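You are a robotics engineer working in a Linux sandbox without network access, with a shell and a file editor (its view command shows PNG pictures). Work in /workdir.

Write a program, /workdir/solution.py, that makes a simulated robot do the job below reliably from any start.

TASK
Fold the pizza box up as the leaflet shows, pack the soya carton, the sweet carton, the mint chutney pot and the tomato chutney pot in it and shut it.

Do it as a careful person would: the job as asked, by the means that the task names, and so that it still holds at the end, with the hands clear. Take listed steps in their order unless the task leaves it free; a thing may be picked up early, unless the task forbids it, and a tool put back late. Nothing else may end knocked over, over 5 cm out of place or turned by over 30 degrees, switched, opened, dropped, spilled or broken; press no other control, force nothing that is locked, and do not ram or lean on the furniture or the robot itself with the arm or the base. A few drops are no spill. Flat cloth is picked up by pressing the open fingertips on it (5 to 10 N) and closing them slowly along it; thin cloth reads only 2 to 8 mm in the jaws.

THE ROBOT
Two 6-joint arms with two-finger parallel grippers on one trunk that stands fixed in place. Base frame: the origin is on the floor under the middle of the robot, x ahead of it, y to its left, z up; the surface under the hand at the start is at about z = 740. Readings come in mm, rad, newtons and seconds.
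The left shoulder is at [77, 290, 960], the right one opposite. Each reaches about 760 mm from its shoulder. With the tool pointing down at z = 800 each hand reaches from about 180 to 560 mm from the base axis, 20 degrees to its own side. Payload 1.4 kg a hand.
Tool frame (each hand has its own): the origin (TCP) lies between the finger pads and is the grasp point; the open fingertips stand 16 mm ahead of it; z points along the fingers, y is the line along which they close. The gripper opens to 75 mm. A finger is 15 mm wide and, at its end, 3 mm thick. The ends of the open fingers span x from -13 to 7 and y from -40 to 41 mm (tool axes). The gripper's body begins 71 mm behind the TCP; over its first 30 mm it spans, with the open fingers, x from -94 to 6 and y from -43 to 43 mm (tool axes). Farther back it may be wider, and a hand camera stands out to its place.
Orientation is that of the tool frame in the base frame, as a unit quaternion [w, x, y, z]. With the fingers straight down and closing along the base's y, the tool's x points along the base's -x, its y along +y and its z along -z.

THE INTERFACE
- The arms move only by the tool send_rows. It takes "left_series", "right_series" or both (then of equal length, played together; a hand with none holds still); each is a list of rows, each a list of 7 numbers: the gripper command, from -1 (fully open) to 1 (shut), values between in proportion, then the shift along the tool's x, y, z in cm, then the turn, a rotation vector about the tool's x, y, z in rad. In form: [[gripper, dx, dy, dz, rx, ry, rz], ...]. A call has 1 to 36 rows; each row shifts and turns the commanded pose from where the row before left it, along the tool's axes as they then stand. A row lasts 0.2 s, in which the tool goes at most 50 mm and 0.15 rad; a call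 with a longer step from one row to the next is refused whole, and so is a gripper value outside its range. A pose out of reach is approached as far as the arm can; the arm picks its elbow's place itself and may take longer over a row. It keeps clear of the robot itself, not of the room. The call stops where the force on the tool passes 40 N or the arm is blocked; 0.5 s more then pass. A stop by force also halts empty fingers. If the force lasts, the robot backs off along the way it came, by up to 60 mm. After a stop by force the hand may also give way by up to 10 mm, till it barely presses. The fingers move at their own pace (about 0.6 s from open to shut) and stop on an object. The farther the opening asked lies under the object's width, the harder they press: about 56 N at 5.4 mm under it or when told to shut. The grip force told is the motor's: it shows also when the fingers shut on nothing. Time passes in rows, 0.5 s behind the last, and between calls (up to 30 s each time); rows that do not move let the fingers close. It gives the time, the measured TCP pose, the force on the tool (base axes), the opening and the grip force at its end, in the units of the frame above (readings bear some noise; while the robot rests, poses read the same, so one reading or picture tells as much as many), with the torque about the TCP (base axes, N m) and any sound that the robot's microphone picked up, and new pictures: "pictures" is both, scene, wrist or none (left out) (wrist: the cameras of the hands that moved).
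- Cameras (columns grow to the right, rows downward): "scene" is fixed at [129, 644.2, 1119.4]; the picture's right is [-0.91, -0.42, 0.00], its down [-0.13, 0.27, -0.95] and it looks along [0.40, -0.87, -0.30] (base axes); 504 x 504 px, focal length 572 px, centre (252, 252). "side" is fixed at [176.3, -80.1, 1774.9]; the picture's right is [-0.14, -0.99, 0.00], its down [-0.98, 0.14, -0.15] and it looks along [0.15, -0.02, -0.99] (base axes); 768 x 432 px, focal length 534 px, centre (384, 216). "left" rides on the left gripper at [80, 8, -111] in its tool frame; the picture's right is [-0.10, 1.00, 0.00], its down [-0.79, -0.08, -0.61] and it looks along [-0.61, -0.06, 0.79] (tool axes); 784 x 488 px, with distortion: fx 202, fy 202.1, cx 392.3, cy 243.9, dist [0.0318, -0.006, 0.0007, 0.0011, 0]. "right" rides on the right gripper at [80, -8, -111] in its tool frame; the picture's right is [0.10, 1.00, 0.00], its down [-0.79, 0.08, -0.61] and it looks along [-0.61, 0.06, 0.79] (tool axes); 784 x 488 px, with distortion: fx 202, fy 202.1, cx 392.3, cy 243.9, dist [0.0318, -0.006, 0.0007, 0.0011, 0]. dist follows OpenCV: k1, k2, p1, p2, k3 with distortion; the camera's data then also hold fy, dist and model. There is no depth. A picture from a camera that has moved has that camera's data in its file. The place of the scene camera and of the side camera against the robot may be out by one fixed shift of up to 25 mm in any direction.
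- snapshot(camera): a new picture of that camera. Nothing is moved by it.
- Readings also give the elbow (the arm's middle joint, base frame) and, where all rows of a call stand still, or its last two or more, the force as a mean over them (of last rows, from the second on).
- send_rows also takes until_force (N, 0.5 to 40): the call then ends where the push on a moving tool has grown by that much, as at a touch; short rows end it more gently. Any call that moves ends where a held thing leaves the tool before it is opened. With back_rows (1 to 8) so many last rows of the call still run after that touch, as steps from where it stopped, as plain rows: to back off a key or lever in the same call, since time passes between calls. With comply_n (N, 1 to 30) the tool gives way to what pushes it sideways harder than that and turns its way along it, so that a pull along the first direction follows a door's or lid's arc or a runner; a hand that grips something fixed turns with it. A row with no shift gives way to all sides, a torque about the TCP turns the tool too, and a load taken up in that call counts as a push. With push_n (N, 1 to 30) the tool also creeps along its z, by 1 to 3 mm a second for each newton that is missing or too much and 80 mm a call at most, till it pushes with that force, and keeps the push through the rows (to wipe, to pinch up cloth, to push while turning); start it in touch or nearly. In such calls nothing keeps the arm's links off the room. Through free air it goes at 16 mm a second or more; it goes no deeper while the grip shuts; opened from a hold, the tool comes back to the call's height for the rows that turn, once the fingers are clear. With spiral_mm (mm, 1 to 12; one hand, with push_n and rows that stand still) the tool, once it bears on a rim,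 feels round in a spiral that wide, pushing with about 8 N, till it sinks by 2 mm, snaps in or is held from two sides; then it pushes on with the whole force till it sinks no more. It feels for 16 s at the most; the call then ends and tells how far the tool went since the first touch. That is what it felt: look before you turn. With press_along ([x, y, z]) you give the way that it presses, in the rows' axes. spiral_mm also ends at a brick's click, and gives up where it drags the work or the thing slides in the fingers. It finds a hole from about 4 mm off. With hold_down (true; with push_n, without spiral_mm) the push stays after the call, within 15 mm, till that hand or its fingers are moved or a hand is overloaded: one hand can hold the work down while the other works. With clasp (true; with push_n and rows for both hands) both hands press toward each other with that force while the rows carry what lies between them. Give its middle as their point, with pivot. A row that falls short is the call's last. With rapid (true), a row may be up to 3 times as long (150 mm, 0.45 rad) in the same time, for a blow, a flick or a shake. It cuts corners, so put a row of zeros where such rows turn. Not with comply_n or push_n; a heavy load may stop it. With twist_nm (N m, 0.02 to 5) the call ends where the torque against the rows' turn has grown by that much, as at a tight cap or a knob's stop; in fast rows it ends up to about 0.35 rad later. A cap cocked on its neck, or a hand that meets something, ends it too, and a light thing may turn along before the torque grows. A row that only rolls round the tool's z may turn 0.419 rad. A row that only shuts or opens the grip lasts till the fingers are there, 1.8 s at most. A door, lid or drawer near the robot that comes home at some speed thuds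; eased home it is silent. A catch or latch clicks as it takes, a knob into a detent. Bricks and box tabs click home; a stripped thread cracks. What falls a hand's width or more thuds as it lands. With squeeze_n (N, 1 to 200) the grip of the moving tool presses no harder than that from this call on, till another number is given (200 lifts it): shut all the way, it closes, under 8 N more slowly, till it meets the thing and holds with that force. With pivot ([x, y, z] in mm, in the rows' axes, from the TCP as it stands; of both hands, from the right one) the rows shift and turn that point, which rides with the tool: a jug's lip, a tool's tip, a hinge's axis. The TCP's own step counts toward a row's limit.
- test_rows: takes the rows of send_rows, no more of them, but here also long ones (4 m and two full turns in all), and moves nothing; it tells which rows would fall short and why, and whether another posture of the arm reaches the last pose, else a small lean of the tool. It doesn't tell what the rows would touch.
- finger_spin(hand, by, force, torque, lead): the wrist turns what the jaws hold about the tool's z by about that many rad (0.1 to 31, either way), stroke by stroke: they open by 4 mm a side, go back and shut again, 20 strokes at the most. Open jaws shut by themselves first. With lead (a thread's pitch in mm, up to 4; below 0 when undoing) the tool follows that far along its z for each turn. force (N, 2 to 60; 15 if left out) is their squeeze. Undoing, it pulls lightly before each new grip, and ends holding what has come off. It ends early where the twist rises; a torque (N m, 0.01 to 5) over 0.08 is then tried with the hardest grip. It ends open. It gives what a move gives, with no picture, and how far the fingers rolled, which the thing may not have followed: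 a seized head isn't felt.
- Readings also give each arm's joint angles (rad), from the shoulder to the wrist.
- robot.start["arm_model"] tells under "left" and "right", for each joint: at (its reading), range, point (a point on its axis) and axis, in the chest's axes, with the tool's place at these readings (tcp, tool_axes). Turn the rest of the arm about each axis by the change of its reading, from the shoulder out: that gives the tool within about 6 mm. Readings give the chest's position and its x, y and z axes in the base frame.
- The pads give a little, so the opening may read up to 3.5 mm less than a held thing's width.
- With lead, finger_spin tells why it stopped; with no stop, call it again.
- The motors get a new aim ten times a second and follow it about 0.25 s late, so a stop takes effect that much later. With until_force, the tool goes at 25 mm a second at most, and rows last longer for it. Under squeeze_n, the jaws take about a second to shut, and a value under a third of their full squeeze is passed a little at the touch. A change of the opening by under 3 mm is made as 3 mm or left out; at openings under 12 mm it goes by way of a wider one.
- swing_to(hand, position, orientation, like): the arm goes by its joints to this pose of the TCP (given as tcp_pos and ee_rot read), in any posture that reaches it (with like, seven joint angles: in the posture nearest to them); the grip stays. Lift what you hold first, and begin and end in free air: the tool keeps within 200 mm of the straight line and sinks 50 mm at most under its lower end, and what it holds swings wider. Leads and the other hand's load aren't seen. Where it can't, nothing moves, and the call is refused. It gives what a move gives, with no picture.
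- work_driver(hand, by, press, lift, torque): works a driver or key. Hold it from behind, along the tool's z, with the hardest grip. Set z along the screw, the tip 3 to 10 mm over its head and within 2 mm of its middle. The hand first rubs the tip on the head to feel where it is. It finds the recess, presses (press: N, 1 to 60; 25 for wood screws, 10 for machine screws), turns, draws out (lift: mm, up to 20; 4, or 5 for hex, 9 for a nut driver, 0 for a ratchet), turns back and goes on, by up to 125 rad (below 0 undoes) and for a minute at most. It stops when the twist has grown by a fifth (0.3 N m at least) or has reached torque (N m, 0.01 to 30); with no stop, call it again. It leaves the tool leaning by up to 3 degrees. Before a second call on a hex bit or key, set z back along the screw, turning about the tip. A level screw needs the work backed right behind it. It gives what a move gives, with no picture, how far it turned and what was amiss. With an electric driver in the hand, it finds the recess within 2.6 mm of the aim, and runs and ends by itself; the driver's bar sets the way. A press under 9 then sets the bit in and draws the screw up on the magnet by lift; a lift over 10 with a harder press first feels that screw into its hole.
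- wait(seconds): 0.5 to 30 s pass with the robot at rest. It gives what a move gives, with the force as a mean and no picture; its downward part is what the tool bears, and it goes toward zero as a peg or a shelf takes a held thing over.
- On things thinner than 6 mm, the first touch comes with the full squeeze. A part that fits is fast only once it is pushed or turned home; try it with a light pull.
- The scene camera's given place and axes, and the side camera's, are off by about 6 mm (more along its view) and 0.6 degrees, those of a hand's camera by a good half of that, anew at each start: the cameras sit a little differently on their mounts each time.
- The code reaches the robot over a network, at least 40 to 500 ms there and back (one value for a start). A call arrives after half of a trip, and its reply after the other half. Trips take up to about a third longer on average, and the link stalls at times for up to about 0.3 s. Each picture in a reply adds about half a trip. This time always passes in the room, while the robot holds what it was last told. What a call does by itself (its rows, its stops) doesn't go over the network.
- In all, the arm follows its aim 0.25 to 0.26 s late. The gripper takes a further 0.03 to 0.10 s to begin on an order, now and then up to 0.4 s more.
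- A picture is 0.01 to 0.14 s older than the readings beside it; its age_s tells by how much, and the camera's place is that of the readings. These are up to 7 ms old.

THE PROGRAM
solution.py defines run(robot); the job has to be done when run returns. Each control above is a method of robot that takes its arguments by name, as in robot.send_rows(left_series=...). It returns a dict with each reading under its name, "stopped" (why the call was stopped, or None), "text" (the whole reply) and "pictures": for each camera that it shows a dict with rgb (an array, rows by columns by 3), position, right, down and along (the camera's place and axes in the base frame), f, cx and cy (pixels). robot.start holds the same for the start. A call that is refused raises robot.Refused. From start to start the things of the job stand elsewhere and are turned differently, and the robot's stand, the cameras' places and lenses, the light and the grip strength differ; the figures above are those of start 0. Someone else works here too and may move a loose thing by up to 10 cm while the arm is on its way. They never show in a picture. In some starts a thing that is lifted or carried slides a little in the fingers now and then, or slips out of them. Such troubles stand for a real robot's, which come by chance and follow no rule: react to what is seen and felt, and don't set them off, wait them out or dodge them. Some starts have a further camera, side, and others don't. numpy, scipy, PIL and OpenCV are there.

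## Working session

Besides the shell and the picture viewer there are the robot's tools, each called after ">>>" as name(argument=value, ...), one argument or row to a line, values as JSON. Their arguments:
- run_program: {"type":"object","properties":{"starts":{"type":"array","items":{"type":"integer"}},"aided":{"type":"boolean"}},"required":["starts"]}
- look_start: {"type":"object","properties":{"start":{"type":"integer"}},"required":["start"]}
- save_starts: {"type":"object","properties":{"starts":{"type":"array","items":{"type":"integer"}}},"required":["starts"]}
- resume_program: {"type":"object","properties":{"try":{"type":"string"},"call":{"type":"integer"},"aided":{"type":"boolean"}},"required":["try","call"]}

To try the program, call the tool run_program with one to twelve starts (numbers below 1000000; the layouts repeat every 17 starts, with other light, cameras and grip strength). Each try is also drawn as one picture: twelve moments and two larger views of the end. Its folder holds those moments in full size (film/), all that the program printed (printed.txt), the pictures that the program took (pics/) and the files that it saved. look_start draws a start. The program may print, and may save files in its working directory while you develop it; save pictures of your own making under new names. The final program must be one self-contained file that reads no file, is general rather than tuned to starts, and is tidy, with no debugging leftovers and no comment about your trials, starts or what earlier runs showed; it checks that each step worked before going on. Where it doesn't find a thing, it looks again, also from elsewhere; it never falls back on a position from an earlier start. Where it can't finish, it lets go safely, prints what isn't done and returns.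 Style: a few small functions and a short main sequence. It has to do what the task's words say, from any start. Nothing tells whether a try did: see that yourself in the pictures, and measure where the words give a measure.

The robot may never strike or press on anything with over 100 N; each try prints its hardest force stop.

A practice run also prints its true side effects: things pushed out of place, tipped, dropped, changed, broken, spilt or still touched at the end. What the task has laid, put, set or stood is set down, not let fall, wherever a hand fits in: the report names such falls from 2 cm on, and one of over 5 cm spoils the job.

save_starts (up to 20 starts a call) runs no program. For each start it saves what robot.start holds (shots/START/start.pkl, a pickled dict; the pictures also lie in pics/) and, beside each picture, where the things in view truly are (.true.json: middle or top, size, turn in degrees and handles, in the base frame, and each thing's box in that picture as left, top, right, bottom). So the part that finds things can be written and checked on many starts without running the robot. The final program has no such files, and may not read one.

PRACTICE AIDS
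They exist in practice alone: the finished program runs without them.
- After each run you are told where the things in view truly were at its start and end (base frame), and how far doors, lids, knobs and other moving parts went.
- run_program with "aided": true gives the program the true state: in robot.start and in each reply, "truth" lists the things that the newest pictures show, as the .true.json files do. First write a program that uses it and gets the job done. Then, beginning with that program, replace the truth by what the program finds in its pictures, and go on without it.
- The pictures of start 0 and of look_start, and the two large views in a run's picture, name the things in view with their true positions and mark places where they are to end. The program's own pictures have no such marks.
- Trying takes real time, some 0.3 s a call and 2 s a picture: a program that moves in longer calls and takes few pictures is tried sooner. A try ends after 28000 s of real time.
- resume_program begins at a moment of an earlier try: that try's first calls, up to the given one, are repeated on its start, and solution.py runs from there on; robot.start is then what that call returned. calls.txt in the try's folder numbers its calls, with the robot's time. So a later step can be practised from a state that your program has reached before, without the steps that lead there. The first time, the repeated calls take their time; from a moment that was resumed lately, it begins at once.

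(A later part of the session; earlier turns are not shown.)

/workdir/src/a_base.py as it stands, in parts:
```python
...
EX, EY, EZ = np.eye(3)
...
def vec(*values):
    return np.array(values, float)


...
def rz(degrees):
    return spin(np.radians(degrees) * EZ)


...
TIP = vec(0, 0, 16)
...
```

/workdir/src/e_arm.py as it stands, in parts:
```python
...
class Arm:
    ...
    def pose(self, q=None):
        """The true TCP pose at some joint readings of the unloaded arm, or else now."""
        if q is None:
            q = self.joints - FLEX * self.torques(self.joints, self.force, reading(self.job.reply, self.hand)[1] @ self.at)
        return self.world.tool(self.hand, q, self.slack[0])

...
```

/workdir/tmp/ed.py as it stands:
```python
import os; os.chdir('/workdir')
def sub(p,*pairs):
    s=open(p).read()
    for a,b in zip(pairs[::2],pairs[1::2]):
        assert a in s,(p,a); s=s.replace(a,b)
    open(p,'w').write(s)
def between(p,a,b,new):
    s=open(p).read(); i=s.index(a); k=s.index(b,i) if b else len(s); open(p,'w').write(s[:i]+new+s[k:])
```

>>> run_program(
  starts=[13,12,5,0,8],
  aided=true,
)

```text
start 13: the program ran to its end; ended at 789 s after 373 calls; force stops 1, the hardest at 40 N; side effects: snack box left front ear is still touched; picture: runs/075_start13/film.png
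truly, at the start (base frame, mm): pizza box middle [392.0, -180.0, 741.0], turned -172.0 degrees; soya carton middle [381.0, 186.0, 764.0], turned -101.0 degrees; pizza box inside top [393.0, -182.0, 743.0], turned -172.0 degrees; sweet carton middle [459.0, 171.0, 760.0], turned -101.0 degrees; mint chutney pot middle [231.0, 216.0, 763.0], turned -101.0 degrees; tomato chutney pot middle [305.0, 201.0, 763.0], turned -101.0 degrees; snack board middle [344.0, 194.0, 744.0], turned -101.0 degrees; pizza box right front ear middle [266.0, -79.0, 741.0], turned to -0.0 degrees (shut 90.0, open 0.0); pizza box right side middle [282.0, -195.0, 741.0], turned to 0.0 degrees (shut 90.0, open 0.0); pizza box inner wall middle [369.0, -9.0, 741.0], turned to 0.0 degrees (shut 90.0, open 0.0); pizza box front wall middle [376.0, -64.0, 741.0], turned to -0.0 degrees (shut 90.0, open 0.0); pizza box wall top middle [373.0, -36.0, 741.0], turned to -0.0 degrees (shut 90.0, open 0.0); pizza box right back ear middle [298.0, -310.0, 741.0], turned to 0.0 degrees (shut 90.0, open 0.0); pizza box left front ear middle [487.0, -48.0, 741.0], turned to -0.0 degrees (shut 90.0, open 0.0); pizza box back wall middle [408.0, -296.0, 741.0], turned to -0.0 degrees (shut 90.0, open 0.0); pizza box left side middle [503.0, -165.0, 741.0], turned to 0.0 degrees (shut 90.0, open 0.0)
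truly, at the end (base frame, mm): pizza box middle [392.0, -176.0, 742.0], turned -176.0 degrees; soya carton middle [381.0, 186.0, 764.0], turned -101.0 degrees; pizza box inside top [392.0, -178.0, 743.0], turned -176.0 degrees; sweet carton middle [459.0, 171.0, 760.0], turned -101.0 degrees; mint chutney pot middle [231.0, 216.0, 763.0], turned -101.0 degrees; tomato chutney pot middle [305.0, 201.0, 763.0], turned -101.0 degrees; pizza box wall top middle [381.0, -32.0, 742.0], turned to 2.7 degrees (shut 90.0, open 0.0); pizza box inner wall middle [379.0, -4.0, 743.0], turned to 0.1 degrees (shut 90.0, open 0.0); pizza box front wall middle [383.0, -60.0, 741.0], turned to -0.0 degrees (shut 90.0, open 0.0); pizza box right front ear middle [325.0, -93.0, 770.0], turned to 89.2 degrees (shut 90.0, open 0.0); pizza box left front ear middle [445.0, -86.0, 769.0], turned to 93.8 degrees (shut 90.0, open 0.0); pizza box right side middle [303.0, -183.0, 767.0], turned to 83.5 degrees (shut 90.0, open 0.0); pizza box left side middle [481.0, -170.0, 767.0], turned to 84.2 degrees (shut 90.0, open 0.0); snack board middle [344.0, 194.0, 744.0], turned -101.0 degrees; pizza box left back ear middle [460.0, -259.0, 769.0], turned to 91.4 degrees (shut 90.0, open 0.0); pizza box right back ear middle [338.0, -273.0, 769.0], turned to 81.0 degrees (shut 90.0, open 0.0)
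truly, parts that move: pizza box right front ear turns from 90 (shut) to 0 (open) degrees: -0 at the start, -18.9 to 170.2 on the way, 89.2 at the end; pizza box right side turns from 90 (shut) to 0 (open) degrees: 0 at the start, 0 to 145 on the way, 83.5 at the end; pizza box inner wall turns from 90 (shut) to 0 (open) degrees: 0 at the start, 0 to 9.8 on the way, 0.1 at the end; pizza box front wall turns from 90 (shut) to 0 (open) degrees: -0 at the start, -0.1 to 0.4 on the way, -0 at the end; pizza box wall top turns from 90 (shut) to 0 (open) degrees: -0 at the start, -0 to 10.2 on the way, 2.7 at the end; pizza box right back ear turns from 90 (shut) to 0 (open) degrees: 0 at the start, -18.9 to 156.1 on the way, 81 at the end; pizza box left front ear turns from 90 (shut) to 0 (open) degrees: -0 at the start, -16.8 to 166.5 on the way, 93.8 at the end; pizza box back wall turns from 90 (shut) to 0 (open) degrees: -0 at the start, -0.1 to 0.3 on the way, -0 at the end

start 12: the program ran to its end; ended at 1114 s after 684 calls; force stops 0; side effects: snack box front is still touched; picture: runs/075_start12/film.png
truly, at the start (base frame, mm): pizza box middle [515.0, -134.0, 741.0], turned 162.0 degrees; soya carton middle [425.0, 301.0, 764.0], turned 63.0 degrees; pizza box inside top [515.0, -136.0, 743.0], turned 162.0 degrees; sweet carton middle [355.0, 337.0, 760.0], turned 63.0 degrees; mint chutney pot middle [561.0, 231.0, 763.0], turned 63.0 degrees; tomato chutney pot middle [495.0, 265.0, 763.0], turned 63.0 degrees; pizza box right side middle [409.0, -100.0, 741.0], turned to 0.0 degrees (shut 90.0, open 0.0); pizza box right front ear middle [444.0, 12.0, 741.0], turned to -0.0 degrees (shut 90.0, open 0.0); pizza box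 right back ear middle [374.0, -211.0, 741.0], turned to 0.0 degrees (shut 90.0, open 0.0); pizza box front wall middle [550.0, -23.0, 741.0], turned to -0.0 degrees (shut 90.0, open 0.0); pizza box wall top middle [559.0, 4.0, 741.0], turned to -0.0 degrees (shut 90.0, open 0.0); pizza box back wall middle [480.0, -245.0, 741.0], turned to -0.0 degrees (shut 90.0, open 0.0); pizza box right lid wing middle [349.0, -324.0, 741.0], turned to 0.0 degrees (shut 90.0, open 0.0); pizza box inner wall middle [567.0, 31.0, 741.0], turned to 0.0 degrees (shut 90.0, open 0.0); snack board middle [459.0, 284.0, 744.0], turned 63.0 degrees; pizza box lid middle [447.0, -352.0, 741.0], turned to 0.0 degrees (shut 90.0, open 0.0)
truly, at the end (base frame, mm): pizza box middle [379.0, -174.0, 742.0], turned -174.0 degrees; soya carton middle [425.0, 301.0, 764.0], turned 63.0 degrees; pizza box inside top [379.0, -175.0, 743.0], turned -174.0 degrees; sweet carton middle [355.0, 337.0, 760.0], turned 63.0 degrees; mint chutney pot middle [561.0, 231.0, 763.0], turned 63.0 degrees; tomato chutney pot middle [495.0, 265.0, 763.0], turned 63.0 degrees; pizza box inner wall middle [362.0, -1.0, 744.0], turned to 4.5 degrees (shut 90.0, open 0.0); pizza box wall top middle [365.0, -29.0, 742.0], turned to 0.4 degrees (shut 90.0, open 0.0); pizza box front wall middle [367.0, -57.0, 742.0], turned to -0.0 degrees (shut 90.0, open 0.0); pizza box right front ear middle [309.0, -86.0, 770.0], turned to 78.0 degrees (shut 90.0, open 0.0); pizza box left front ear middle [430.0, -81.0, 769.0], turned to 92.5 degrees (shut 90.0, open 0.0); pizza box right side middle [290.0, -182.0, 766.0], turned to 83.0 degrees (shut 90.0, open 0.0); pizza box left side middle [468.0, -165.0, 767.0], turned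 to 84.1 degrees (shut 90.0, open 0.0); pizza box right back ear middle [326.0, -267.0, 770.0], turned to 92.0 degrees (shut 90.0, open 0.0); pizza box left back ear middle [450.0, -261.0, 769.0], turned to 78.2 degrees (shut 90.0, open 0.0); pizza box back wall middle [390.0, -290.0, 742.0], turned to 0.0 degrees (shut 90.0, open 0.0)
truly, parts that move: pizza box right side turns from 90 (shut) to 0 (open) degrees: 0 at the start, 0 to 146.4 on the way, 83 at the end; pizza box right front ear turns from 90 (shut) to 0 (open) degrees: -0 at the start, -22.3 to 150.8 on the way, 78 at the end; pizza box right back ear turns from 90 (shut) to 0 (open) degrees: 0 at the start, -22.3 to 172 on the way, 92 at the end; pizza box front wall turns from 90 (shut) to 0 (open) degrees: -0 at the start, -0.1 to 0.4 on the way, -0 at the end; pizza box wall top turns from 90 (shut) to 0 (open) degrees: -0 at the start, -0.1 to 9.6 on the way, 0.4 at the end; pizza box back wall turns from 90 (shut) to 0 (open) degrees: -0 at the start, -0.2 to 0.3 on the way, 0 at the end; pizza box right lid wing turns from 90 (shut) to 0 (open) degrees: 0 at the start, 0 to 0.1 on the way, 0.1 at the end; pizza box inner wall turns from 90 (shut) to 0 (open) degrees: 0 at the start, 0 to 9.1 on the way, 4.5 at the end

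start 5: the program ran to its end; ended at 529 s after 278 calls; force stops 2, the hardest at 40 N; side effects: snack box is still touched; picture: runs/075_start5/film.png
truly, at the start (base frame, mm): pizza box middle [357.0, -129.0, 741.0], turned 171.0 degrees; soya carton middle [404.0, 201.0, 764.0], turned -118.0 degrees; pizza box inside top [357.0, -131.0, 743.0], turned 171.0 degrees; sweet carton middle [474.0, 165.0, 760.0], turned -118.0 degrees; mint chutney pot middle [269.0, 272.0, 763.0], turned -118.0 degrees; tomato chutney pot middle [335.0, 238.0, 763.0], turned -118.0 degrees; snack board middle [371.0, 219.0, 744.0], turned -118.0 degrees; pizza box right front ear middle [265.0, 4.0, 741.0], turned to -0.0 degrees (shut 90.0, open 0.0); pizza box right side middle [247.0, -112.0, 741.0], turned to 0.0 degrees (shut 90.0, open 0.0); pizza box front wall middle [375.0, -14.0, 741.0], turned to -0.0 degrees (shut 90.0, open 0.0); pizza box wall top middle [379.0, 14.0, 741.0], turned to -0.0 degrees (shut 90.0, open 0.0); pizza box inner wall middle [384.0, 42.0, 741.0], turned to 0.0 degrees (shut 90.0, open 0.0); pizza box right back ear middle [229.0, -227.0, 741.0], turned to 0.0 degrees (shut 90.0, open 0.0); pizza box back wall middle [339.0, -245.0, 741.0], turned to -0.0 degrees (shut 90.0, open 0.0); pizza box left front ear middle [485.0, -30.0, 741.0], turned to -0.0 degrees (shut 90.0, open 0.0); pizza box left side middle [468.0, -146.0, 741.0], turned to 0.0 degrees (shut 90.0, open 0.0)
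truly, at the end (base frame, mm): pizza box middle [418.0, -181.0, 741.0], turned -178.0 degrees; soya carton middle [404.0, 201.0, 764.0], turned -118.0 degrees; pizza box inside top [418.0, -183.0, 743.0], turned -178.0 degrees; sweet carton middle [474.0, 165.0, 760.0], turned -118.0 degrees; mint chutney pot middle [269.0, 272.0, 763.0], turned -118.0 degrees; tomato chutney pot middle [335.0, 238.0, 763.0], turned -118.0 degrees; pizza box right side middle [327.0, -184.0, 766.0], turned to 79.2 degrees (shut 90.0, open 0.0); pizza box right front ear middle [323.0, -67.0, 766.0], turned to 0.6 degrees (shut 90.0, open 0.0); pizza box right back ear middle [331.0, -300.0, 766.0], turned to 0.7 degrees (shut 90.0, open 0.0); pizza box front wall middle [414.0, -64.0, 742.0], turned to 0.1 degrees (shut 90.0, open 0.0); pizza box back wall middle [422.0, -298.0, 741.0], turned to 0.0 degrees (shut 90.0, open 0.0); pizza box left side middle [507.0, -178.0, 767.0], turned to 84.4 degrees (shut 90.0, open 0.0); pizza box wall top middle [413.0, -36.0, 742.0], turned to -0.0 degrees (shut 90.0, open 0.0); pizza box inner wall middle [412.0, -8.0, 742.0], turned to -0.0 degrees (shut 90.0, open 0.0); pizza box left front ear middle [507.0, -61.0, 766.0], turned to -7.3 degrees (shut 90.0, open 0.0); pizza box left back ear middle [514.0, -294.0, 766.0], turned to -7.4 degrees (shut 90.0, open 0.0)
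truly, parts that move: pizza box right front ear turns from 90 (shut) to 0 (open) degrees: -0 at the start, -10.1 to 0.6 on the way, 0.6 at the end; pizza box right side turns from 90 (shut) to 0 (open) degrees: 0 at the start, 0 to 139.9 on the way, 79.2 at the end; pizza box front wall turns from 90 (shut) to 0 (open) degrees: -0 at the start, -0 to 0.6 on the way, 0.1 at the end; pizza box wall top turns from 90 (shut) to 0 (open) degrees: -0 at the start, -0.1 to -0 on the way, -0 at the end; pizza box inner wall turns from 90 (shut) to 0 (open) degrees: 0 at the start, -0.1 to 0 on the way, -0 at the end; pizza box right back ear turns from 90 (shut) to 0 (open) degrees: 0 at the start, -10 to 0.7 on the way, 0.7 at the end; pizza box back wall turns from 90 (shut) to 0 (open) degrees: -0 at the start, -0 to 0.1 on the way, 0 at the end; pizza box left front ear turns from 90 (shut) to 0 (open) degrees: -0 at the start, -23.8 to 0.3 on the way, -7.3 at the end

start 0: the program ran to its end; ended at 967 s after 518 calls; force stops 0; side effects: snack box front is still touched; snack box left front ear is still touched; picture: runs/075_start0/film.png
truly, at the start (base frame, mm): pizza box middle [365.0, -182.0, 741.0], turned -157.0 degrees; soya carton middle [414.0, 111.0, 764.0], turned -84.0 degrees; pizza box inside top [366.0, -183.0, 743.0], turned -157.0 degrees; sweet carton middle [493.0, 119.0, 760.0], turned -84.0 degrees; mint chutney pot middle [262.0, 96.0, 763.0], turned -84.0 degrees; tomato chutney pot middle [337.0, 103.0, 763.0], turned -84.0 degrees; pizza box front wall middle [320.0, -74.0, 741.0], turned to -0.0 degrees (shut 90.0, open 0.0); pizza box right side middle [262.0, -225.0, 741.0], turned to 0.0 degrees (shut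 90.0, open 0.0); pizza box left side middle [468.0, -139.0, 742.0], turned to -0.0 degrees (shut 90.0, open 0.0); pizza box wall top middle [309.0, -48.0, 741.0], turned to 0.0 degrees (shut 90.0, open 0.0); pizza box back wall middle [410.0, -289.0, 742.0], turned to 0.3 degrees (shut 90.0, open 0.0); pizza box right front ear middle [217.0, -116.0, 742.0], turned to 0.0 degrees (shut 90.0, open 0.0); pizza box left front ear middle [423.0, -30.0, 742.0], turned to -0.0 degrees (shut 90.0, open 0.0); pizza box inner wall middle [299.0, -22.0, 741.0], turned to 0.0 degrees (shut 90.0, open 0.0); pizza box right back ear middle [307.0, -332.0, 742.0], turned to 0.0 degrees (shut 90.0, open 0.0); pizza box left back ear middle [513.0, -246.0, 741.0], turned to 0.0 degrees (shut 90.0, open 0.0)
truly, at the end (base frame, mm): pizza box middle [382.0, -206.0, 742.0], turned -176.0 degrees; soya carton middle [414.0, 111.0, 764.0], turned -84.0 degrees; pizza box inside top [382.0, -207.0, 743.0], turned -176.0 degrees; sweet carton middle [493.0, 119.0, 760.0], turned -84.0 degrees; mint chutney pot middle [262.0, 96.0, 763.0], turned -84.0 degrees; tomato chutney pot middle [337.0, 103.0, 763.0], turned -84.0 degrees; pizza box inner wall middle [368.0, -33.0, 743.0], turned to 1.6 degrees (shut 90.0, open 0.0); pizza box wall top middle [370.0, -61.0, 742.0], turned to 0.6 degrees (shut 90.0, open 0.0); pizza box front wall middle [372.0, -89.0, 741.0], turned to -0.0 degrees (shut 90.0, open 0.0); pizza box right front ear middle [314.0, -123.0, 770.0], turned to 91.1 degrees (shut 90.0, open 0.0); pizza box left front ear middle [435.0, -115.0, 770.0], turned to 93.5 degrees (shut 90.0, open 0.0); snack board middle [377.0, 107.0, 744.0], turned -84.0 degrees; pizza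 box right side middle [292.0, -213.0, 766.0], turned to 82.7 degrees (shut 90.0, open 0.0); pizza box left side middle [471.0, -199.0, 767.0], turned to 83.3 degrees (shut 90.0, open 0.0); pizza box left back ear middle [450.0, -288.0, 770.0], turned to 91.5 degrees (shut 90.0, open 0.0); pizza box right back ear middle [326.0, -306.0, 770.0], turned to 73.8 degrees (shut 90.0, open 0.0)
truly, parts that move: pizza box front wall turns from 90 (shut) to 0 (open) degrees: -0 at the start, -0.3 to 0.4 on the way, -0 at the end; pizza box right side turns from 90 (shut) to 0 (open) degrees: 0 at the start, 0 to 143.7 on the way, 82.7 at the end; pizza box left side turns from 90 (shut) to 0 (open) degrees: -0 at the start, -0 to 139.4 on the way, 83.3 at the end; pizza box wall top turns from 90 (shut) to 0 (open) degrees: 0 at the start, 0 to 10.3 on the way, 0.6 at the end; pizza box back wall turns from 90 (shut) to 0 (open) degrees: 0.3 at the start, -0.7 to 0.3 on the way, 0 at the end; pizza box right front ear turns from 90 (shut) to 0 (open) degrees: 0 at the start, -20.2 to 172 on the way, 91.1 at the end; pizza box left front ear turns from 90 (shut) to 0 (open) degrees: -0 at the start, -8.1 to 153.8 on the way, 93.5 at the end; pizza box inner wall turns from 90 (shut) to 0 (open) degrees: 0 at the start, -0.2 to 9.2 on the way, 1.6 at the end

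start 8: the program ran to its end; ended at 613 s after 294 calls; force stops 1, the hardest at 40 N; side effects: checked towel was pushed out of place; picture: runs/075_start8/film.png
truly, at the start (base frame, mm): pizza box middle [426.0, -42.0, 742.0], turned -135.0 degrees; soya carton middle [509.0, 363.0, 764.0], turned -18.0 degrees; pizza box inside top [427.0, -44.0, 743.0], turned -135.0 degrees; sweet carton middle [534.0, 438.0, 760.0], turned -18.0 degrees; mint chutney pot middle [461.0, 218.0, 763.0], turned -19.0 degrees; tomato chutney pot middle [484.0, 289.0, 763.0], turned -18.0 degrees; pizza box right front ear middle [264.0, -39.0, 742.0], turned to 0.0 degrees (shut 90.0, open 0.0); pizza box front wall middle [343.0, 40.0, 742.0], turned to 0.0 degrees (shut 90.0, open 0.0); pizza box wall top middle [323.0, 60.0, 742.0], turned to 0.0 degrees (shut 90.0, open 0.0); pizza box inner wall middle [303.0, 80.0, 742.0], turned to 0.0 degrees (shut 90.0, open 0.0); pizza box right side middle [347.0, -122.0, 741.0], turned to 0.0 degrees (shut 90.0, open 0.0); pizza box left front ear middle [421.0, 119.0, 742.0], turned to 0.0 degrees (shut 90.0, open 0.0); pizza box left side middle [504.0, 37.0, 742.0], turned to -0.0 degrees (shut 90.0, open 0.0); pizza box right back ear middle [429.0, -203.0, 742.0], turned to 0.1 degrees (shut 90.0, open 0.0); snack board middle [497.0, 327.0, 744.0], turned -18.0 degrees; pizza box back wall middle [508.0, -125.0, 742.0], turned to 0.1 degrees (shut 90.0, open 0.0)
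truly, at the end (base frame, mm): pizza box middle [273.0, -199.0, 742.0], turned -158.0 degrees; soya carton middle [509.0, 363.0, 764.0], turned -18.0 degrees; pizza box inside top [273.0, -200.0, 743.0], turned -158.0 degrees; sweet carton middle [534.0, 438.0, 760.0], turned -18.0 degrees; mint chutney pot middle [461.0, 218.0, 763.0], turned -19.0 degrees; tomato chutney pot middle [484.0, 289.0, 763.0], turned -18.0 degrees; pizza box left side middle [361.0, -162.0, 766.0], turned to 67.7 degrees (shut 90.0, open 0.0); pizza box left back ear middle [405.0, -270.0, 766.0], turned to 0.6 degrees (shut 90.0, open 0.0); pizza box back wall middle [317.0, -307.0, 742.0], turned to -0.0 degrees (shut 90.0, open 0.0); pizza box left front ear middle [316.0, -53.0, 765.0], turned to -0.0 degrees (shut 90.0, open 0.0); pizza box front wall middle [228.0, -91.0, 741.0], turned to 0.0 degrees (shut 90.0, open 0.0); pizza box right side middle [169.0, -241.0, 741.0], turned to 0.0 degrees (shut 90.0, open 0.0); pizza box wall top middle [217.0, -64.0, 741.0], turned to -0.0 degrees (shut 90.0, open 0.0); pizza box right back ear middle [214.0, -349.0, 741.0], turned to -1.4 degrees (shut 90.0, open 0.0); pizza box inner wall middle [207.0, -39.0, 741.0], turned to -0.0 degrees (shut 90.0, open 0.0); pizza box right front ear middle [125.0, -132.0, 740.0], turned to -0.1 degrees (shut 90.0, open 0.0)
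truly, parts that move: pizza box right front ear turns from 90 (shut) to 0 (open) degrees: 0 at the start, -0.1 to 0.1 on the way, -0.1 at the end; pizza box front wall turns from 90 (shut) to 0 (open) degrees: 0 at the start, 0 to 0.3 on the way, 0 at the end; pizza box wall top turns from 90 (shut) to 0 (open) degrees: 0 at the start, 0 to 0 on the way, -0 at the end; pizza box inner wall turns from 90 (shut) to 0 (open) degrees: 0 at the start, 0 to 0 on the way, -0 at the end; pizza box right side turns from 90 (shut) to 0 (open) degrees: 0 at the start, 0 to 0.1 on the way, 0 at the end; pizza box left front ear turns from 90 (shut) to 0 (open) degrees: 0 at the start, 0 to 0 on the way, -0 at the end; pizza box left side turns from 90 (shut) to 0 (open) degrees: -0 at the start, -0.3 to 121.2 on the way, 67.7 at the end; pizza box right back ear turns from 90 (shut) to 0 (open) degrees: 0.1 at the start, -3.4 to 0.2 on the way, -1.4 at the end
```

```bash
cd /workdir; W=130 ./prs 75 | sed -E 's/ look [0-9]+ \[[^]]*\]/ L/' | grep -v "shoved"
```

```text
runs/075_start0
10 shove [-83. 313.] -147.7 100 [ 364.6 -192.6  185.3]  box(365,-182,0,203,0)
16 L 
16 shove [  90. -151.] -15.5 60 [ 379.  -210.2  181.9] 
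26 L 
41 === 0 find the blank and the snacks t=113 
42 L 
59 L side-:7  side-=5 box(383,-207,0,182,0)
75 L side-:7 
92 L side-:9  side-=8 box(381,-207,1,182,0)
107 L side-:20  side-=19 box(375,-207,1,183,0)
121 L side-:33  side-=32
136 L side-:71  side-=71 fe-=-1 be-=-1
153 L side-:79  side-=79 box(372,-207,1,183,0)
169 L side-:81  side-=81 box(362,-207,1,184,0)
184 L side-:82  box(349,-209,1,185,0)
200 L side-:82  box(333,-210,1,186,0)
208 L  box(374,-192,1,185,0)
221 L side+:12  side+=10
238 L side+:24  side+=21 box(385,-192,1,183,0)
253 L side+:34  side+=32 box(392,-191,1,183,0)
269 L side+:70  side+=70
284 L side+:80  side+=80 box(389,-191,1,183,0)
301 L side+:84  side+=83 fe+=-4 be+=-4 box(387,-190,1,183,0)
301 === 1 raise the sides t=563 
308 L  box(375,-172,1,188,0)
350 L back ear+:87 back ear-:90  be+=74 be-=92 box(359,-183,1,188,0)
362 L  side-=82 box(362,-176,1,189,0)
379 L  box(368,-175,1,188,0)
411 L front ear+:88 front ear-:84  fe+=92 fe-=80 box(361,-176,1,188,0) near20
411 === 2 turn the ears in t=786 
423 L  box(380,-208,1,185,0)
438 L  box(378,-209,1,185,0)
452 L 
466 L  box(382,-210,1,185,0)
481 L inner:1  box(382,-206,1,185,0)
493 L  box(380,-208,1,185,0)
506 L  box(382,-208,1,185,0)
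  ## stopped 518 row 6 (right hand): the held thing left the tool; the commanded pose is now the
EXC Stopped('the right hand stopped in row 6 (right hand): the held thing left the tool; the commanded pose is now the measured on
518 end t=967  side-=83 fe-=93 inner=2 box(382,-206,1,184,0)
runs/075_start12
10 shove [-106.  153.] -175.0 75 [ 478.4 -141.8  148.1]  box(515,-134,0,162,0)
20 L 
20 shove [ -90. -151.] 158.9 140 [ 392.3 -154.6  172.7] 
30 L 
30 shove [106. 153.] -50.1 65 [ 392.7 -168.4  182.5] 
36 L 
36 shove [ -90. -151.] -153.4 45 [ 387.7 -187.3  187.2] 
44 L 
60 === 0 find the blank and the snacks t=151 
61 L 
79 L side-:17  side-=15 box(386,-181,0,189,0)
92 L side-:25  side-=22 box(370,-185,1,190,0)
106 L side-:33  side-=30 box(356,-189,1,192,0)
119 L side-:37  side-=37 box(335,-194,0,193,0)
138 L side-:71  be-=-1 side-=71 fe-=-1
  ## stopped 154 row 1 (right hand): the held thing left the tool; the commanded pose is now the
157 L side-:81  be-=-2 side-=81 fe-=-2 box(330,-194,1,193,0)
177 L side-:84  be-=-4 side-=84 fe-=-4 box(309,-199,1,196,0)
196 L  box(372,-175,1,185,0)
208 L  box(381,-176,1,185,0)
228 L side+:14  side+=13
245 L side+:31  side+=28
263 L side+:39  side+=37 box(383,-174,1,186,0)
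287 L side+:70  side+=70 fe+=-1 be+=-1 box(380,-173,1,186,0)
308 L side+:80  side+=79 fe+=0 be+=0 box(376,-173,1,186,0)
326 L side+:83  side+=84 fe+=-6 be+=-6 box(374,-173,1,186,0)
326 === 1 raise the sides t=564 
339 L  box(377,-160,1,188,0)
394 L back ear+:88 back ear-:85  be+=93 be-=78 box(381,-159,1,189,0)
448 L front ear+:86 front ear-:93  fe+=78 fe-=92 box(372,-163,1,188,0) near20
448 === 2 turn the ears in t=771 
467 L  box(382,-174,1,185,0)
486 L  box(384,-175,1,185,0)
505 L 
526 L inner:1  top=1 box(383,-169,1,185,0)
545 L  box(383,-173,1,185,0)
564 L  box(381,-176,1,185,0)
579 L  box(379,-177,1,185,0)
593 L 
608 L 
627 L 
646 L 
665 L 
  ## stopped 684 row 6 (right hand): the held thing left the tool; the commanded pose is now the
EXC Stopped('the right hand stopped in row 6 (right hand): the held thing left the tool; the commanded pose is now the measured on
684 end t=1114  inner=4 box(379,-174,1,186,0)
runs/075_start13
25 === 0 find the blank and the snacks t=86  box(392,-180,0,188,0)
26 L 
  ## stopped 39 row 3 (right hand): the force on the tool passed its limit at 40 N (the reading
42 L side-:5  side-=4 box(390,-180,1,188,0)
60 L side-:8  side-=6
75 L side-:6  box(384,-180,0,189,0)
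91 L side-:15  side-=12 box(382,-179,0,189,0)
106 L side-:17  side-=13 box(368,-181,1,190,0)
120 L side-:34  side-=32
133 L side-:70  side-=71
151 L side-:78  side-=78 box(364,-184,1,192,0)
168 L side-:83  fe-=-2 side-=84 be-=-3 box(361,-184,1,192,0)
175 L  box(384,-179,1,185,0)
188 L side+:19  side+=16 box(382,-179,1,186,0)
204 L side+:27  side+=24 box(393,-179,0,184,0)
216 L side+:34  side+=32 side-=83 box(401,-178,1,184,0)
235 L side+:71  fe+=-1 side+=70 be+=-1
250 L side+:80  fe+=0 side+=80 be+=0 box(397,-177,1,184,0)
267 L side+:84  fe+=-4 side+=83 be+=-4
267 === 1 raise the sides t=550 
274 L  side-=84 box(387,-166,1,187,0)
312 L back ear+:86 back ear-:89  be+=81 be-=92 box(377,-167,1,188,0)
350 L front ear+:88 front ear-:87  fe+=90 fe-=87 box(371,-168,1,188,0) near20
350 === 2 turn the ears in t=745 
361 L  box(392,-180,1,184,0)
  ## stopped 373 row 6 (right hand): the held thing left the tool; the commanded pose is now the
EXC Stopped('the right hand stopped in row 6 (right hand): the held thing left the tool; the commanded pose is now the measured on
373 end t=789  top=3 fe-=92 box(392,-176,1,184,0)
runs/075_start5
10 shove [ 83. 313.] -19.1 125 [ 347.3 -143.5  192. ]  box(357,-129,0,171,0)
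16 L 
16 shove [ -90. -151.] -67.5 60 [ 375.  -172.4  180.8] 
25 L 
40 === 0 find the blank and the snacks t=117 
41 L 
57 L side-:17  side-=16
74 L side-:18  side-=17 box(370,-177,1,182,0)
  ## stopped 89 row 5 (right hand): the force on the tool passed its limit at 40 N (the reading
92 L side-:25  side-=23 box(359,-178,1,183,0)
109 L side-:34  side-=29 box(333,-178,1,185,0)
123 L side-:39  side-=34 box(299,-182,1,186,0)
135 L side-:75  fe-=-1 side-=72 be-=-1 box(280,-185,1,189,0)
153 L side-:82  side-=79 box(262,-187,1,190,0)
  ## 167 right hand out of reach, approached as far as the arm can : row 4 (row 4: the arm would meet the robot's body; short by 3
171 blind 32 [ 216.  -196.   193.1]  box(233,-195,1,194,0)
172 L side-:78 
181 L  box(388,-181,1,184,0)
196 L side-:88  fe-=-7 side-=85 be-=-7
212 L side+:17  side+=16
225 L side+:24  side+=23 box(401,-180,1,183,0)
  ## stopped 235 row 4 (right hand): the force on the tool passed its limit at 40 N (the reading
238 L side+:30  side+=30 side-=84 box(411,-180,1,183,0)
258 L side+:70  side+=69 box(414,-180,1,182,0)
  ## stopped 277 row 1 (right hand): the held thing left the tool; the commanded pose is now the
EXC Stuck('the right hand cannot reach [ 344. -187.  830.]') ['experiment:1565', 'raise_sides:1375', 'bend:996', 'withdraw:701', '
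278 end t=529  side+=79 box(418,-181,0,182,0)
runs/075_start8
10 shove [-106.  153.] -122.2 140 [ 381.2 -100.1  198.2]  box(426,-42,1,225,0)
19 L  be-=1
19 shove [-106.  153.] -107.9 130 [ 381.7 -194.8  186.7] 
26 L 
26 shove [106. 153.] 99.7 50 [ 380.  -176.8  187.1] 
36 L 
51 === 0 find the blank and the snacks t=139 
52 L 
67 L side-:13  side-=13 box(383,-156,1,191,0)
  ## stopped 78 row 5 (right hand): the force on the tool passed its limit at 40 N (the reading
81 L side-:14  side-=15 box(370,-160,0,193,0)
96 L side-:25  side-=23 box(338,-170,0,197,0)
113 L side-:32  side-=31 box(312,-178,1,201,0)
132 L side-:66  side-=64 box(285,-190,0,204,0)
153 L side-:69  side-=68 box(259,-201,1,208,0)
173 blind 39 [ 220.  -232.   214.3]  box(225,-229,0,215,1)
174 L side-:69 
174 shove [106. 153.] 51.1 75 [ 243.1 -175.1  218.1] 
184 L 
184 shove [106. 153.] 30.9 45 [ 285.6 -182.8  205.2] 
194 L 
194 shove [106. 153.] 21.9 45 [ 285.9 -183.1  205.7] 
204 L 
204 shove [106. 153.] 12.8 45 [ 287.6 -185.6  206. ] 
214 L 
214 shove [106. 153.] 12.8 45 [ 287.2 -185.7  206. ] 
224 L 
224 shove [106. 153.] 13.0 45 [ 287.1 -185.6  206.1] 
234 L 
234 shove [106. 153.] 13.0 45 [ 286.8 -186.2  206.1] 
244 L 
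244 shove [106. 153.] 21.5 45 [ 287.2 -181.9  205.3] 
254 L 
254 shove [106. 153.] 13.2 45 [ 286.7 -187.2  206.3] 
264 L 
264 shove [106. 153.] 21.5 45 [ 287.2 -181.9  205.3] 
274 L 
274 shove [106. 153.] 13.0 45 [ 286.9 -187.1  206.2] 
284 L 
284 shove [106. 153.] 13.1 45 [ 286.7 -186.9  206.2] 
294 L  be+=-1
EXC Stuck('the box does not slide') ['experiment:1565', 'raise_sides:1375', 'bend:987', 'place_box:895']
294 end t=612 
```

```bash
cd /workdir && python3 - <<'E'
exec(open('/workdir/tmp/ed.py').read())
between('lg',"        p,R=W.tool",None,'''        arm=getattr(j,h); j.reply=r; cmd,arm.force,arm.at,sl=e['cmd'][h]; arm.slack[0]=sl; p,R=arm.pose(); w=r[h+'_gripper_width']; B=T['pizza box']; A=rz(B['yaw']+OFF[2]); o=vec(*B['centre'][:2],740)+vec(*OFF[:2],0)
        f=lambda v:','.join('%.0f'%x for x in v).replace('-0','0')
        tips=' '.join(f(t) for t in sorted(((p+R@(TIP+k*w/2*EY)-o)@A for k in (-1,1)),key=lambda t:np.hypot(t[0],t[1]))) if os.environ.get('TWO') else f((p+R@TIP-o)@A)
        print(e['n'],e['fn'][e['fn'][0] in('stand','travel','bear_down')][:6],tips,'L',f(np.degrees(np.arcsin(-(A.T@R)[:2,2]))),'w%.0f g%.0f'%(w,r[h+'_grip_force']),'F',f(-vec(*r[h+'_force'])@A),'B',f([*B['centre'][:2],B['yaw']%360,B['tilt']]),*['%.0f'%T[n]['now'] if n in T else '?' for n in want])
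''')
sub('lg',"    if a<=e['n']<=b and h+'_tcp_pos' in r:","""    if e['n']<=a and prev and prev['fn'][-1]=='look' and e['fn'][-1]!='look': B=T['pizza box']; OFF=e['box']-vec(*B['centre'][:2],B['yaw']%360)
    prev=e
    if a<=e['n']<=b and h+'_tcp_pos' in r and (os.environ.get('ALL') or e['fn'][0] not in('settle','travel')):""","T={}","T={}; prev=None; OFF=vec(*eval(os.environ.get('OFF','0,0,0')))")
E
TWO=1 ./lg 75 8 82 152 r side-; TWO=1 ./lg 75 12 487 525 r top inner
```

```text
85 plant -66,0,9 -141,0,11 L 1,0 w75 g0 F 1,1,-1 B 370,-160,193,0 15
86 plant -66,-2,1 -140,-2,3 L 1,0 w74 g0 F 5,-2,-25 B 370,-160,193,0 15
87 close -67,-3,1 -136,-3,-1 L -2,0 w69 g12 F 3,1,-24 B 370,-160,193,0 12
88 close -67,-3,1 -136,-3,0 L -1,0 w69 g10 F 4,1,-24 B 370,-160,193,0 13
89 fold_o -68,-3,2 -132,-3,17 L 13,1 w66 g4 F 4,-3,-20 B 370,-160,193,0 34
90 fold_o -68,-4,3 -125,-4,29 L 25,1 w63 g6 F 7,-1,-17 B 370,-160,193,0 52
91 fold_o -79,-7,3 -122,-5,34 L 36,0 w53 g2 F 2,1,-17 B 353,-165,195,0 55
92 close -90,-7,3 -128,-4,30 L 36,-1 w47 g7 F 7,-1,-8 B 341,-169,197,0 46
93 close -90,-9,3 -128,-6,31 L 36,-1 w46 g5 F 7,-2,-11 B 339,-170,197,0 46
94 leave -89,-7,1 -162,-2,14 L 9,-1 w74 g0 F 1,0,-25 B 338,-170,197,0 23
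95 leave -91,-7,62 -166,-2,62 L 0,0 w75 g0 F -1,0,1 B 338,-170,197,0 23
98 plant -62,-2,9 -137,-2,10 L 0,0 w75 g0 F 0,0,-1 B 338,-170,197,0 23
103 plant -65,0,1 -139,-1,2 L 0,0 w75 g0 F 5,1,-24 B 338,-170,197,0 23
104 close -70,-1,2 -136,-2,-1 L -2,0 w66 g7 F -2,-1,-25 B 338,-170,197,0 20
105 close -70,-1,2 -134,-1,-1 L -2,0 w64 g8 F 5,0,-22 B 338,-170,197,0 21
106 close -70,-1,2 -134,-1,0 L -2,0 w64 g7 F 4,-1,-23 B 338,-170,197,0 21
107 fold_o -77,-2,2 -130,-1,15 L 14,1 w54 g8 F 6,-2,-19 B 336,-171,198,0 42
108 fold_o -90,-5,3 -129,-3,21 L 24,0 w43 g7 F 8,-1,-12 B 320,-176,200,0 50
109 fold_o -89,-6,2 -124,-4,28 L 36,0 w43 g5 F 6,-2,-15 B 315,-177,200,0 63
110 close -89,-8,3 -123,-5,28 L 36,-1 w43 g5 F 7,-1,-8 B 313,-178,200,0 63
111 leave -87,-3,1 -161,2,13 L 9,-1 w74 g0 F 2,0,-24 B 312,-178,201,0 31
112 leave -92,-1,63 -167,4,63 L 0,0 w75 g0 F 0,-1,2 B 312,-178,201,0 31
118 plant -60,-3,10 -135,-2,11 L 1,0 w75 g0 F 1,0,-2 B 312,-178,201,0 31
123 plant -59,-3,1 -134,-3,2 L 1,0 w74 g0 F 2,-1,-23 B 312,-178,201,0 31
124 close -61,-4,1 -131,-4,-1 L -2,0 w70 g7 F -1,-1,-28 B 312,-178,201,0 31
125 close -59,-3,1 -129,-3,-1 L -2,0 w70 g6 F 4,0,-24 B 312,-178,201,0 31
126 fold_o -60,-6,2 -109,-5,11 L 11,1 w50 g1 F 6,0,-20 B 312,-179,201,0 73
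127 fold_o -68,-8,3 -87,-8,10 L 22,1 w20 g2 F 7,-1,-12 B 303,-182,202,0 112
128 fold_o -78,-12,2 -87,-11,8 L 35,0 w11 g0 F 6,-1,-15 B 289,-189,204,0 121
129 close -78,-12,2 -86,-12,8 L 35,0 w11 g0 F 8,-2,-13 B 287,-189,204,0 121
130 leave -77,-9,1 -150,-5,13 L 9,-1 w74 g0 F 1,0,-24 B 285,-190,204,0 64
131 leave -80,-9,64 -155,-4,64 L 0,0 w75 g0 F 1,0,2 B 285,-190,204,0 64
137 plant -41,-3,11 -116,-4,12 L 1,0 w75 g0 F -1,0,-2 B 285,-190,204,0 64
142 plant -45,-6,1 -120,-7,3 L 1,0 w74 g0 F 4,0,-21 B 285,-190,204,0 64
143 close -48,-7,2 -111,-7,-1 L -2,0 w63 g5 F -2,0,-24 B 285,-190,204,0 64
144 close -48,-5,2 -94,-5,0 L -3,0 w46 g4 F 1,-1,-22 B 286,-189,204,0 82
145 close -46,-5,1 -89,-5,0 L -2,0 w43 g17 F 4,-3,-21 B 286,-189,204,0 89
146 close -46,-5,2 -89,-5,0 L -2,0 w43 g10 F 5,-2,-19 B 286,-189,204,0 89
147 fold_o -48,-7,2 -86,-6,11 L 13,1 w40 g7 F 8,-2,-15 B 284,-190,205,0 108
148 fold_o -57,-8,3 -86,-7,15 L 23,1 w31 g3 F 5,1,-10 B 270,-195,207,0 115
149 fold_o -65,-9,3 -84,-8,17 L 35,-1 w24 g0 F 3,0,-8 B 263,-199,208,0 121
150 close -65,-11,4 -85,-9,17 L 36,-1 w24 g0 F 3,-1,-7 B 261,-201,208,0 121
151 leave -62,-9,1 -136,-5,13 L 9,-1 w74 g0 F 2,0,-23 B 259,-201,208,0 68
152 leave -69,-8,65 -144,-4,66 L 0,0 w75 g0 F -1,0,0 B 259,-201,208,0 68
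492 come_d -60,31,22 -105,31,28 L 7,0 w45 g0 F 1,-1,-1 B 384,-175,185,0 -0 0
497 work_j -88,30,26 -92,30,27 L 8,0 w4 g22 F 0,1,-2 B 382,-176,185,0 -0 0
498 pull_b -89,31,26 -92,31,27 L 6,0 w3 g18 F -5,0,-2 B 383,-176,185,0 -0 0
503 withdr -66,32,22 -110,33,26 L 5,-1 w45 g0 F 0,0,-1 B 384,-176,185,0 -0 0
504 withdr -67,32,60 -112,32,63 L 4,-1 w45 g0 F 0,-1,2 B 384,-176,185,0 -0 0
510 plant 3,-130,12 4,-203,13 L 0,1 w73 g0 F 2,0,-1 B 384,-176,185,0 -0 0
515 plant -1,-135,5 0,-208,6 L 1,1 w73 g0 F 1,3,-24 B 384,-176,185,0 0 0
516 lift_e -1,-136,4 0,-208,2 L 1,-1 w73 g0 F -1,2,-24 B 384,-176,185,0 0 0
517 lift_e -1,-136,5 0,-209,2 L 0,-2 w73 g0 F -2,-4,-25 B 384,-176,185,0 0 0
518 close -1,-137,5 0,-208,2 L 0,-2 w71 g7 F 0,0,-24 B 384,-175,185,0 0 0
519 close -1,-137,5 0,-202,2 L 0,-2 w65 g7 F 1,-1,-25 B 383,-171,185,0 0 0
520 close -1,-136,5 0,-201,2 L 0,-2 w65 g7 F 2,0,-25 B 383,-171,185,0 0 0
521 lift_e -1,-137,5 0,-197,2 L 0,-2 w60 g8 F 0,0,-25 B 383,-169,185,0 0 0
522 lift_e 0,-137,4 1,-193,17 L 1,13 w58 g0 F 1,5,-26 B 383,-169,185,0 1 0
523 lift_e 0,-137,4 1,-181,27 L 0,28 w50 g0 F 0,5,-19 B 383,-169,185,0 1 0
524 leave -2,-137,5 -1,-211,17 L 1,10 w74 g0 F 0,1,-25 B 383,-169,185,0 1 0
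525 leave 2,-136,57 3,-211,57 L -2,0 w75 g0 F -2,-4,1 B 383,-169,185,0 1 0
```

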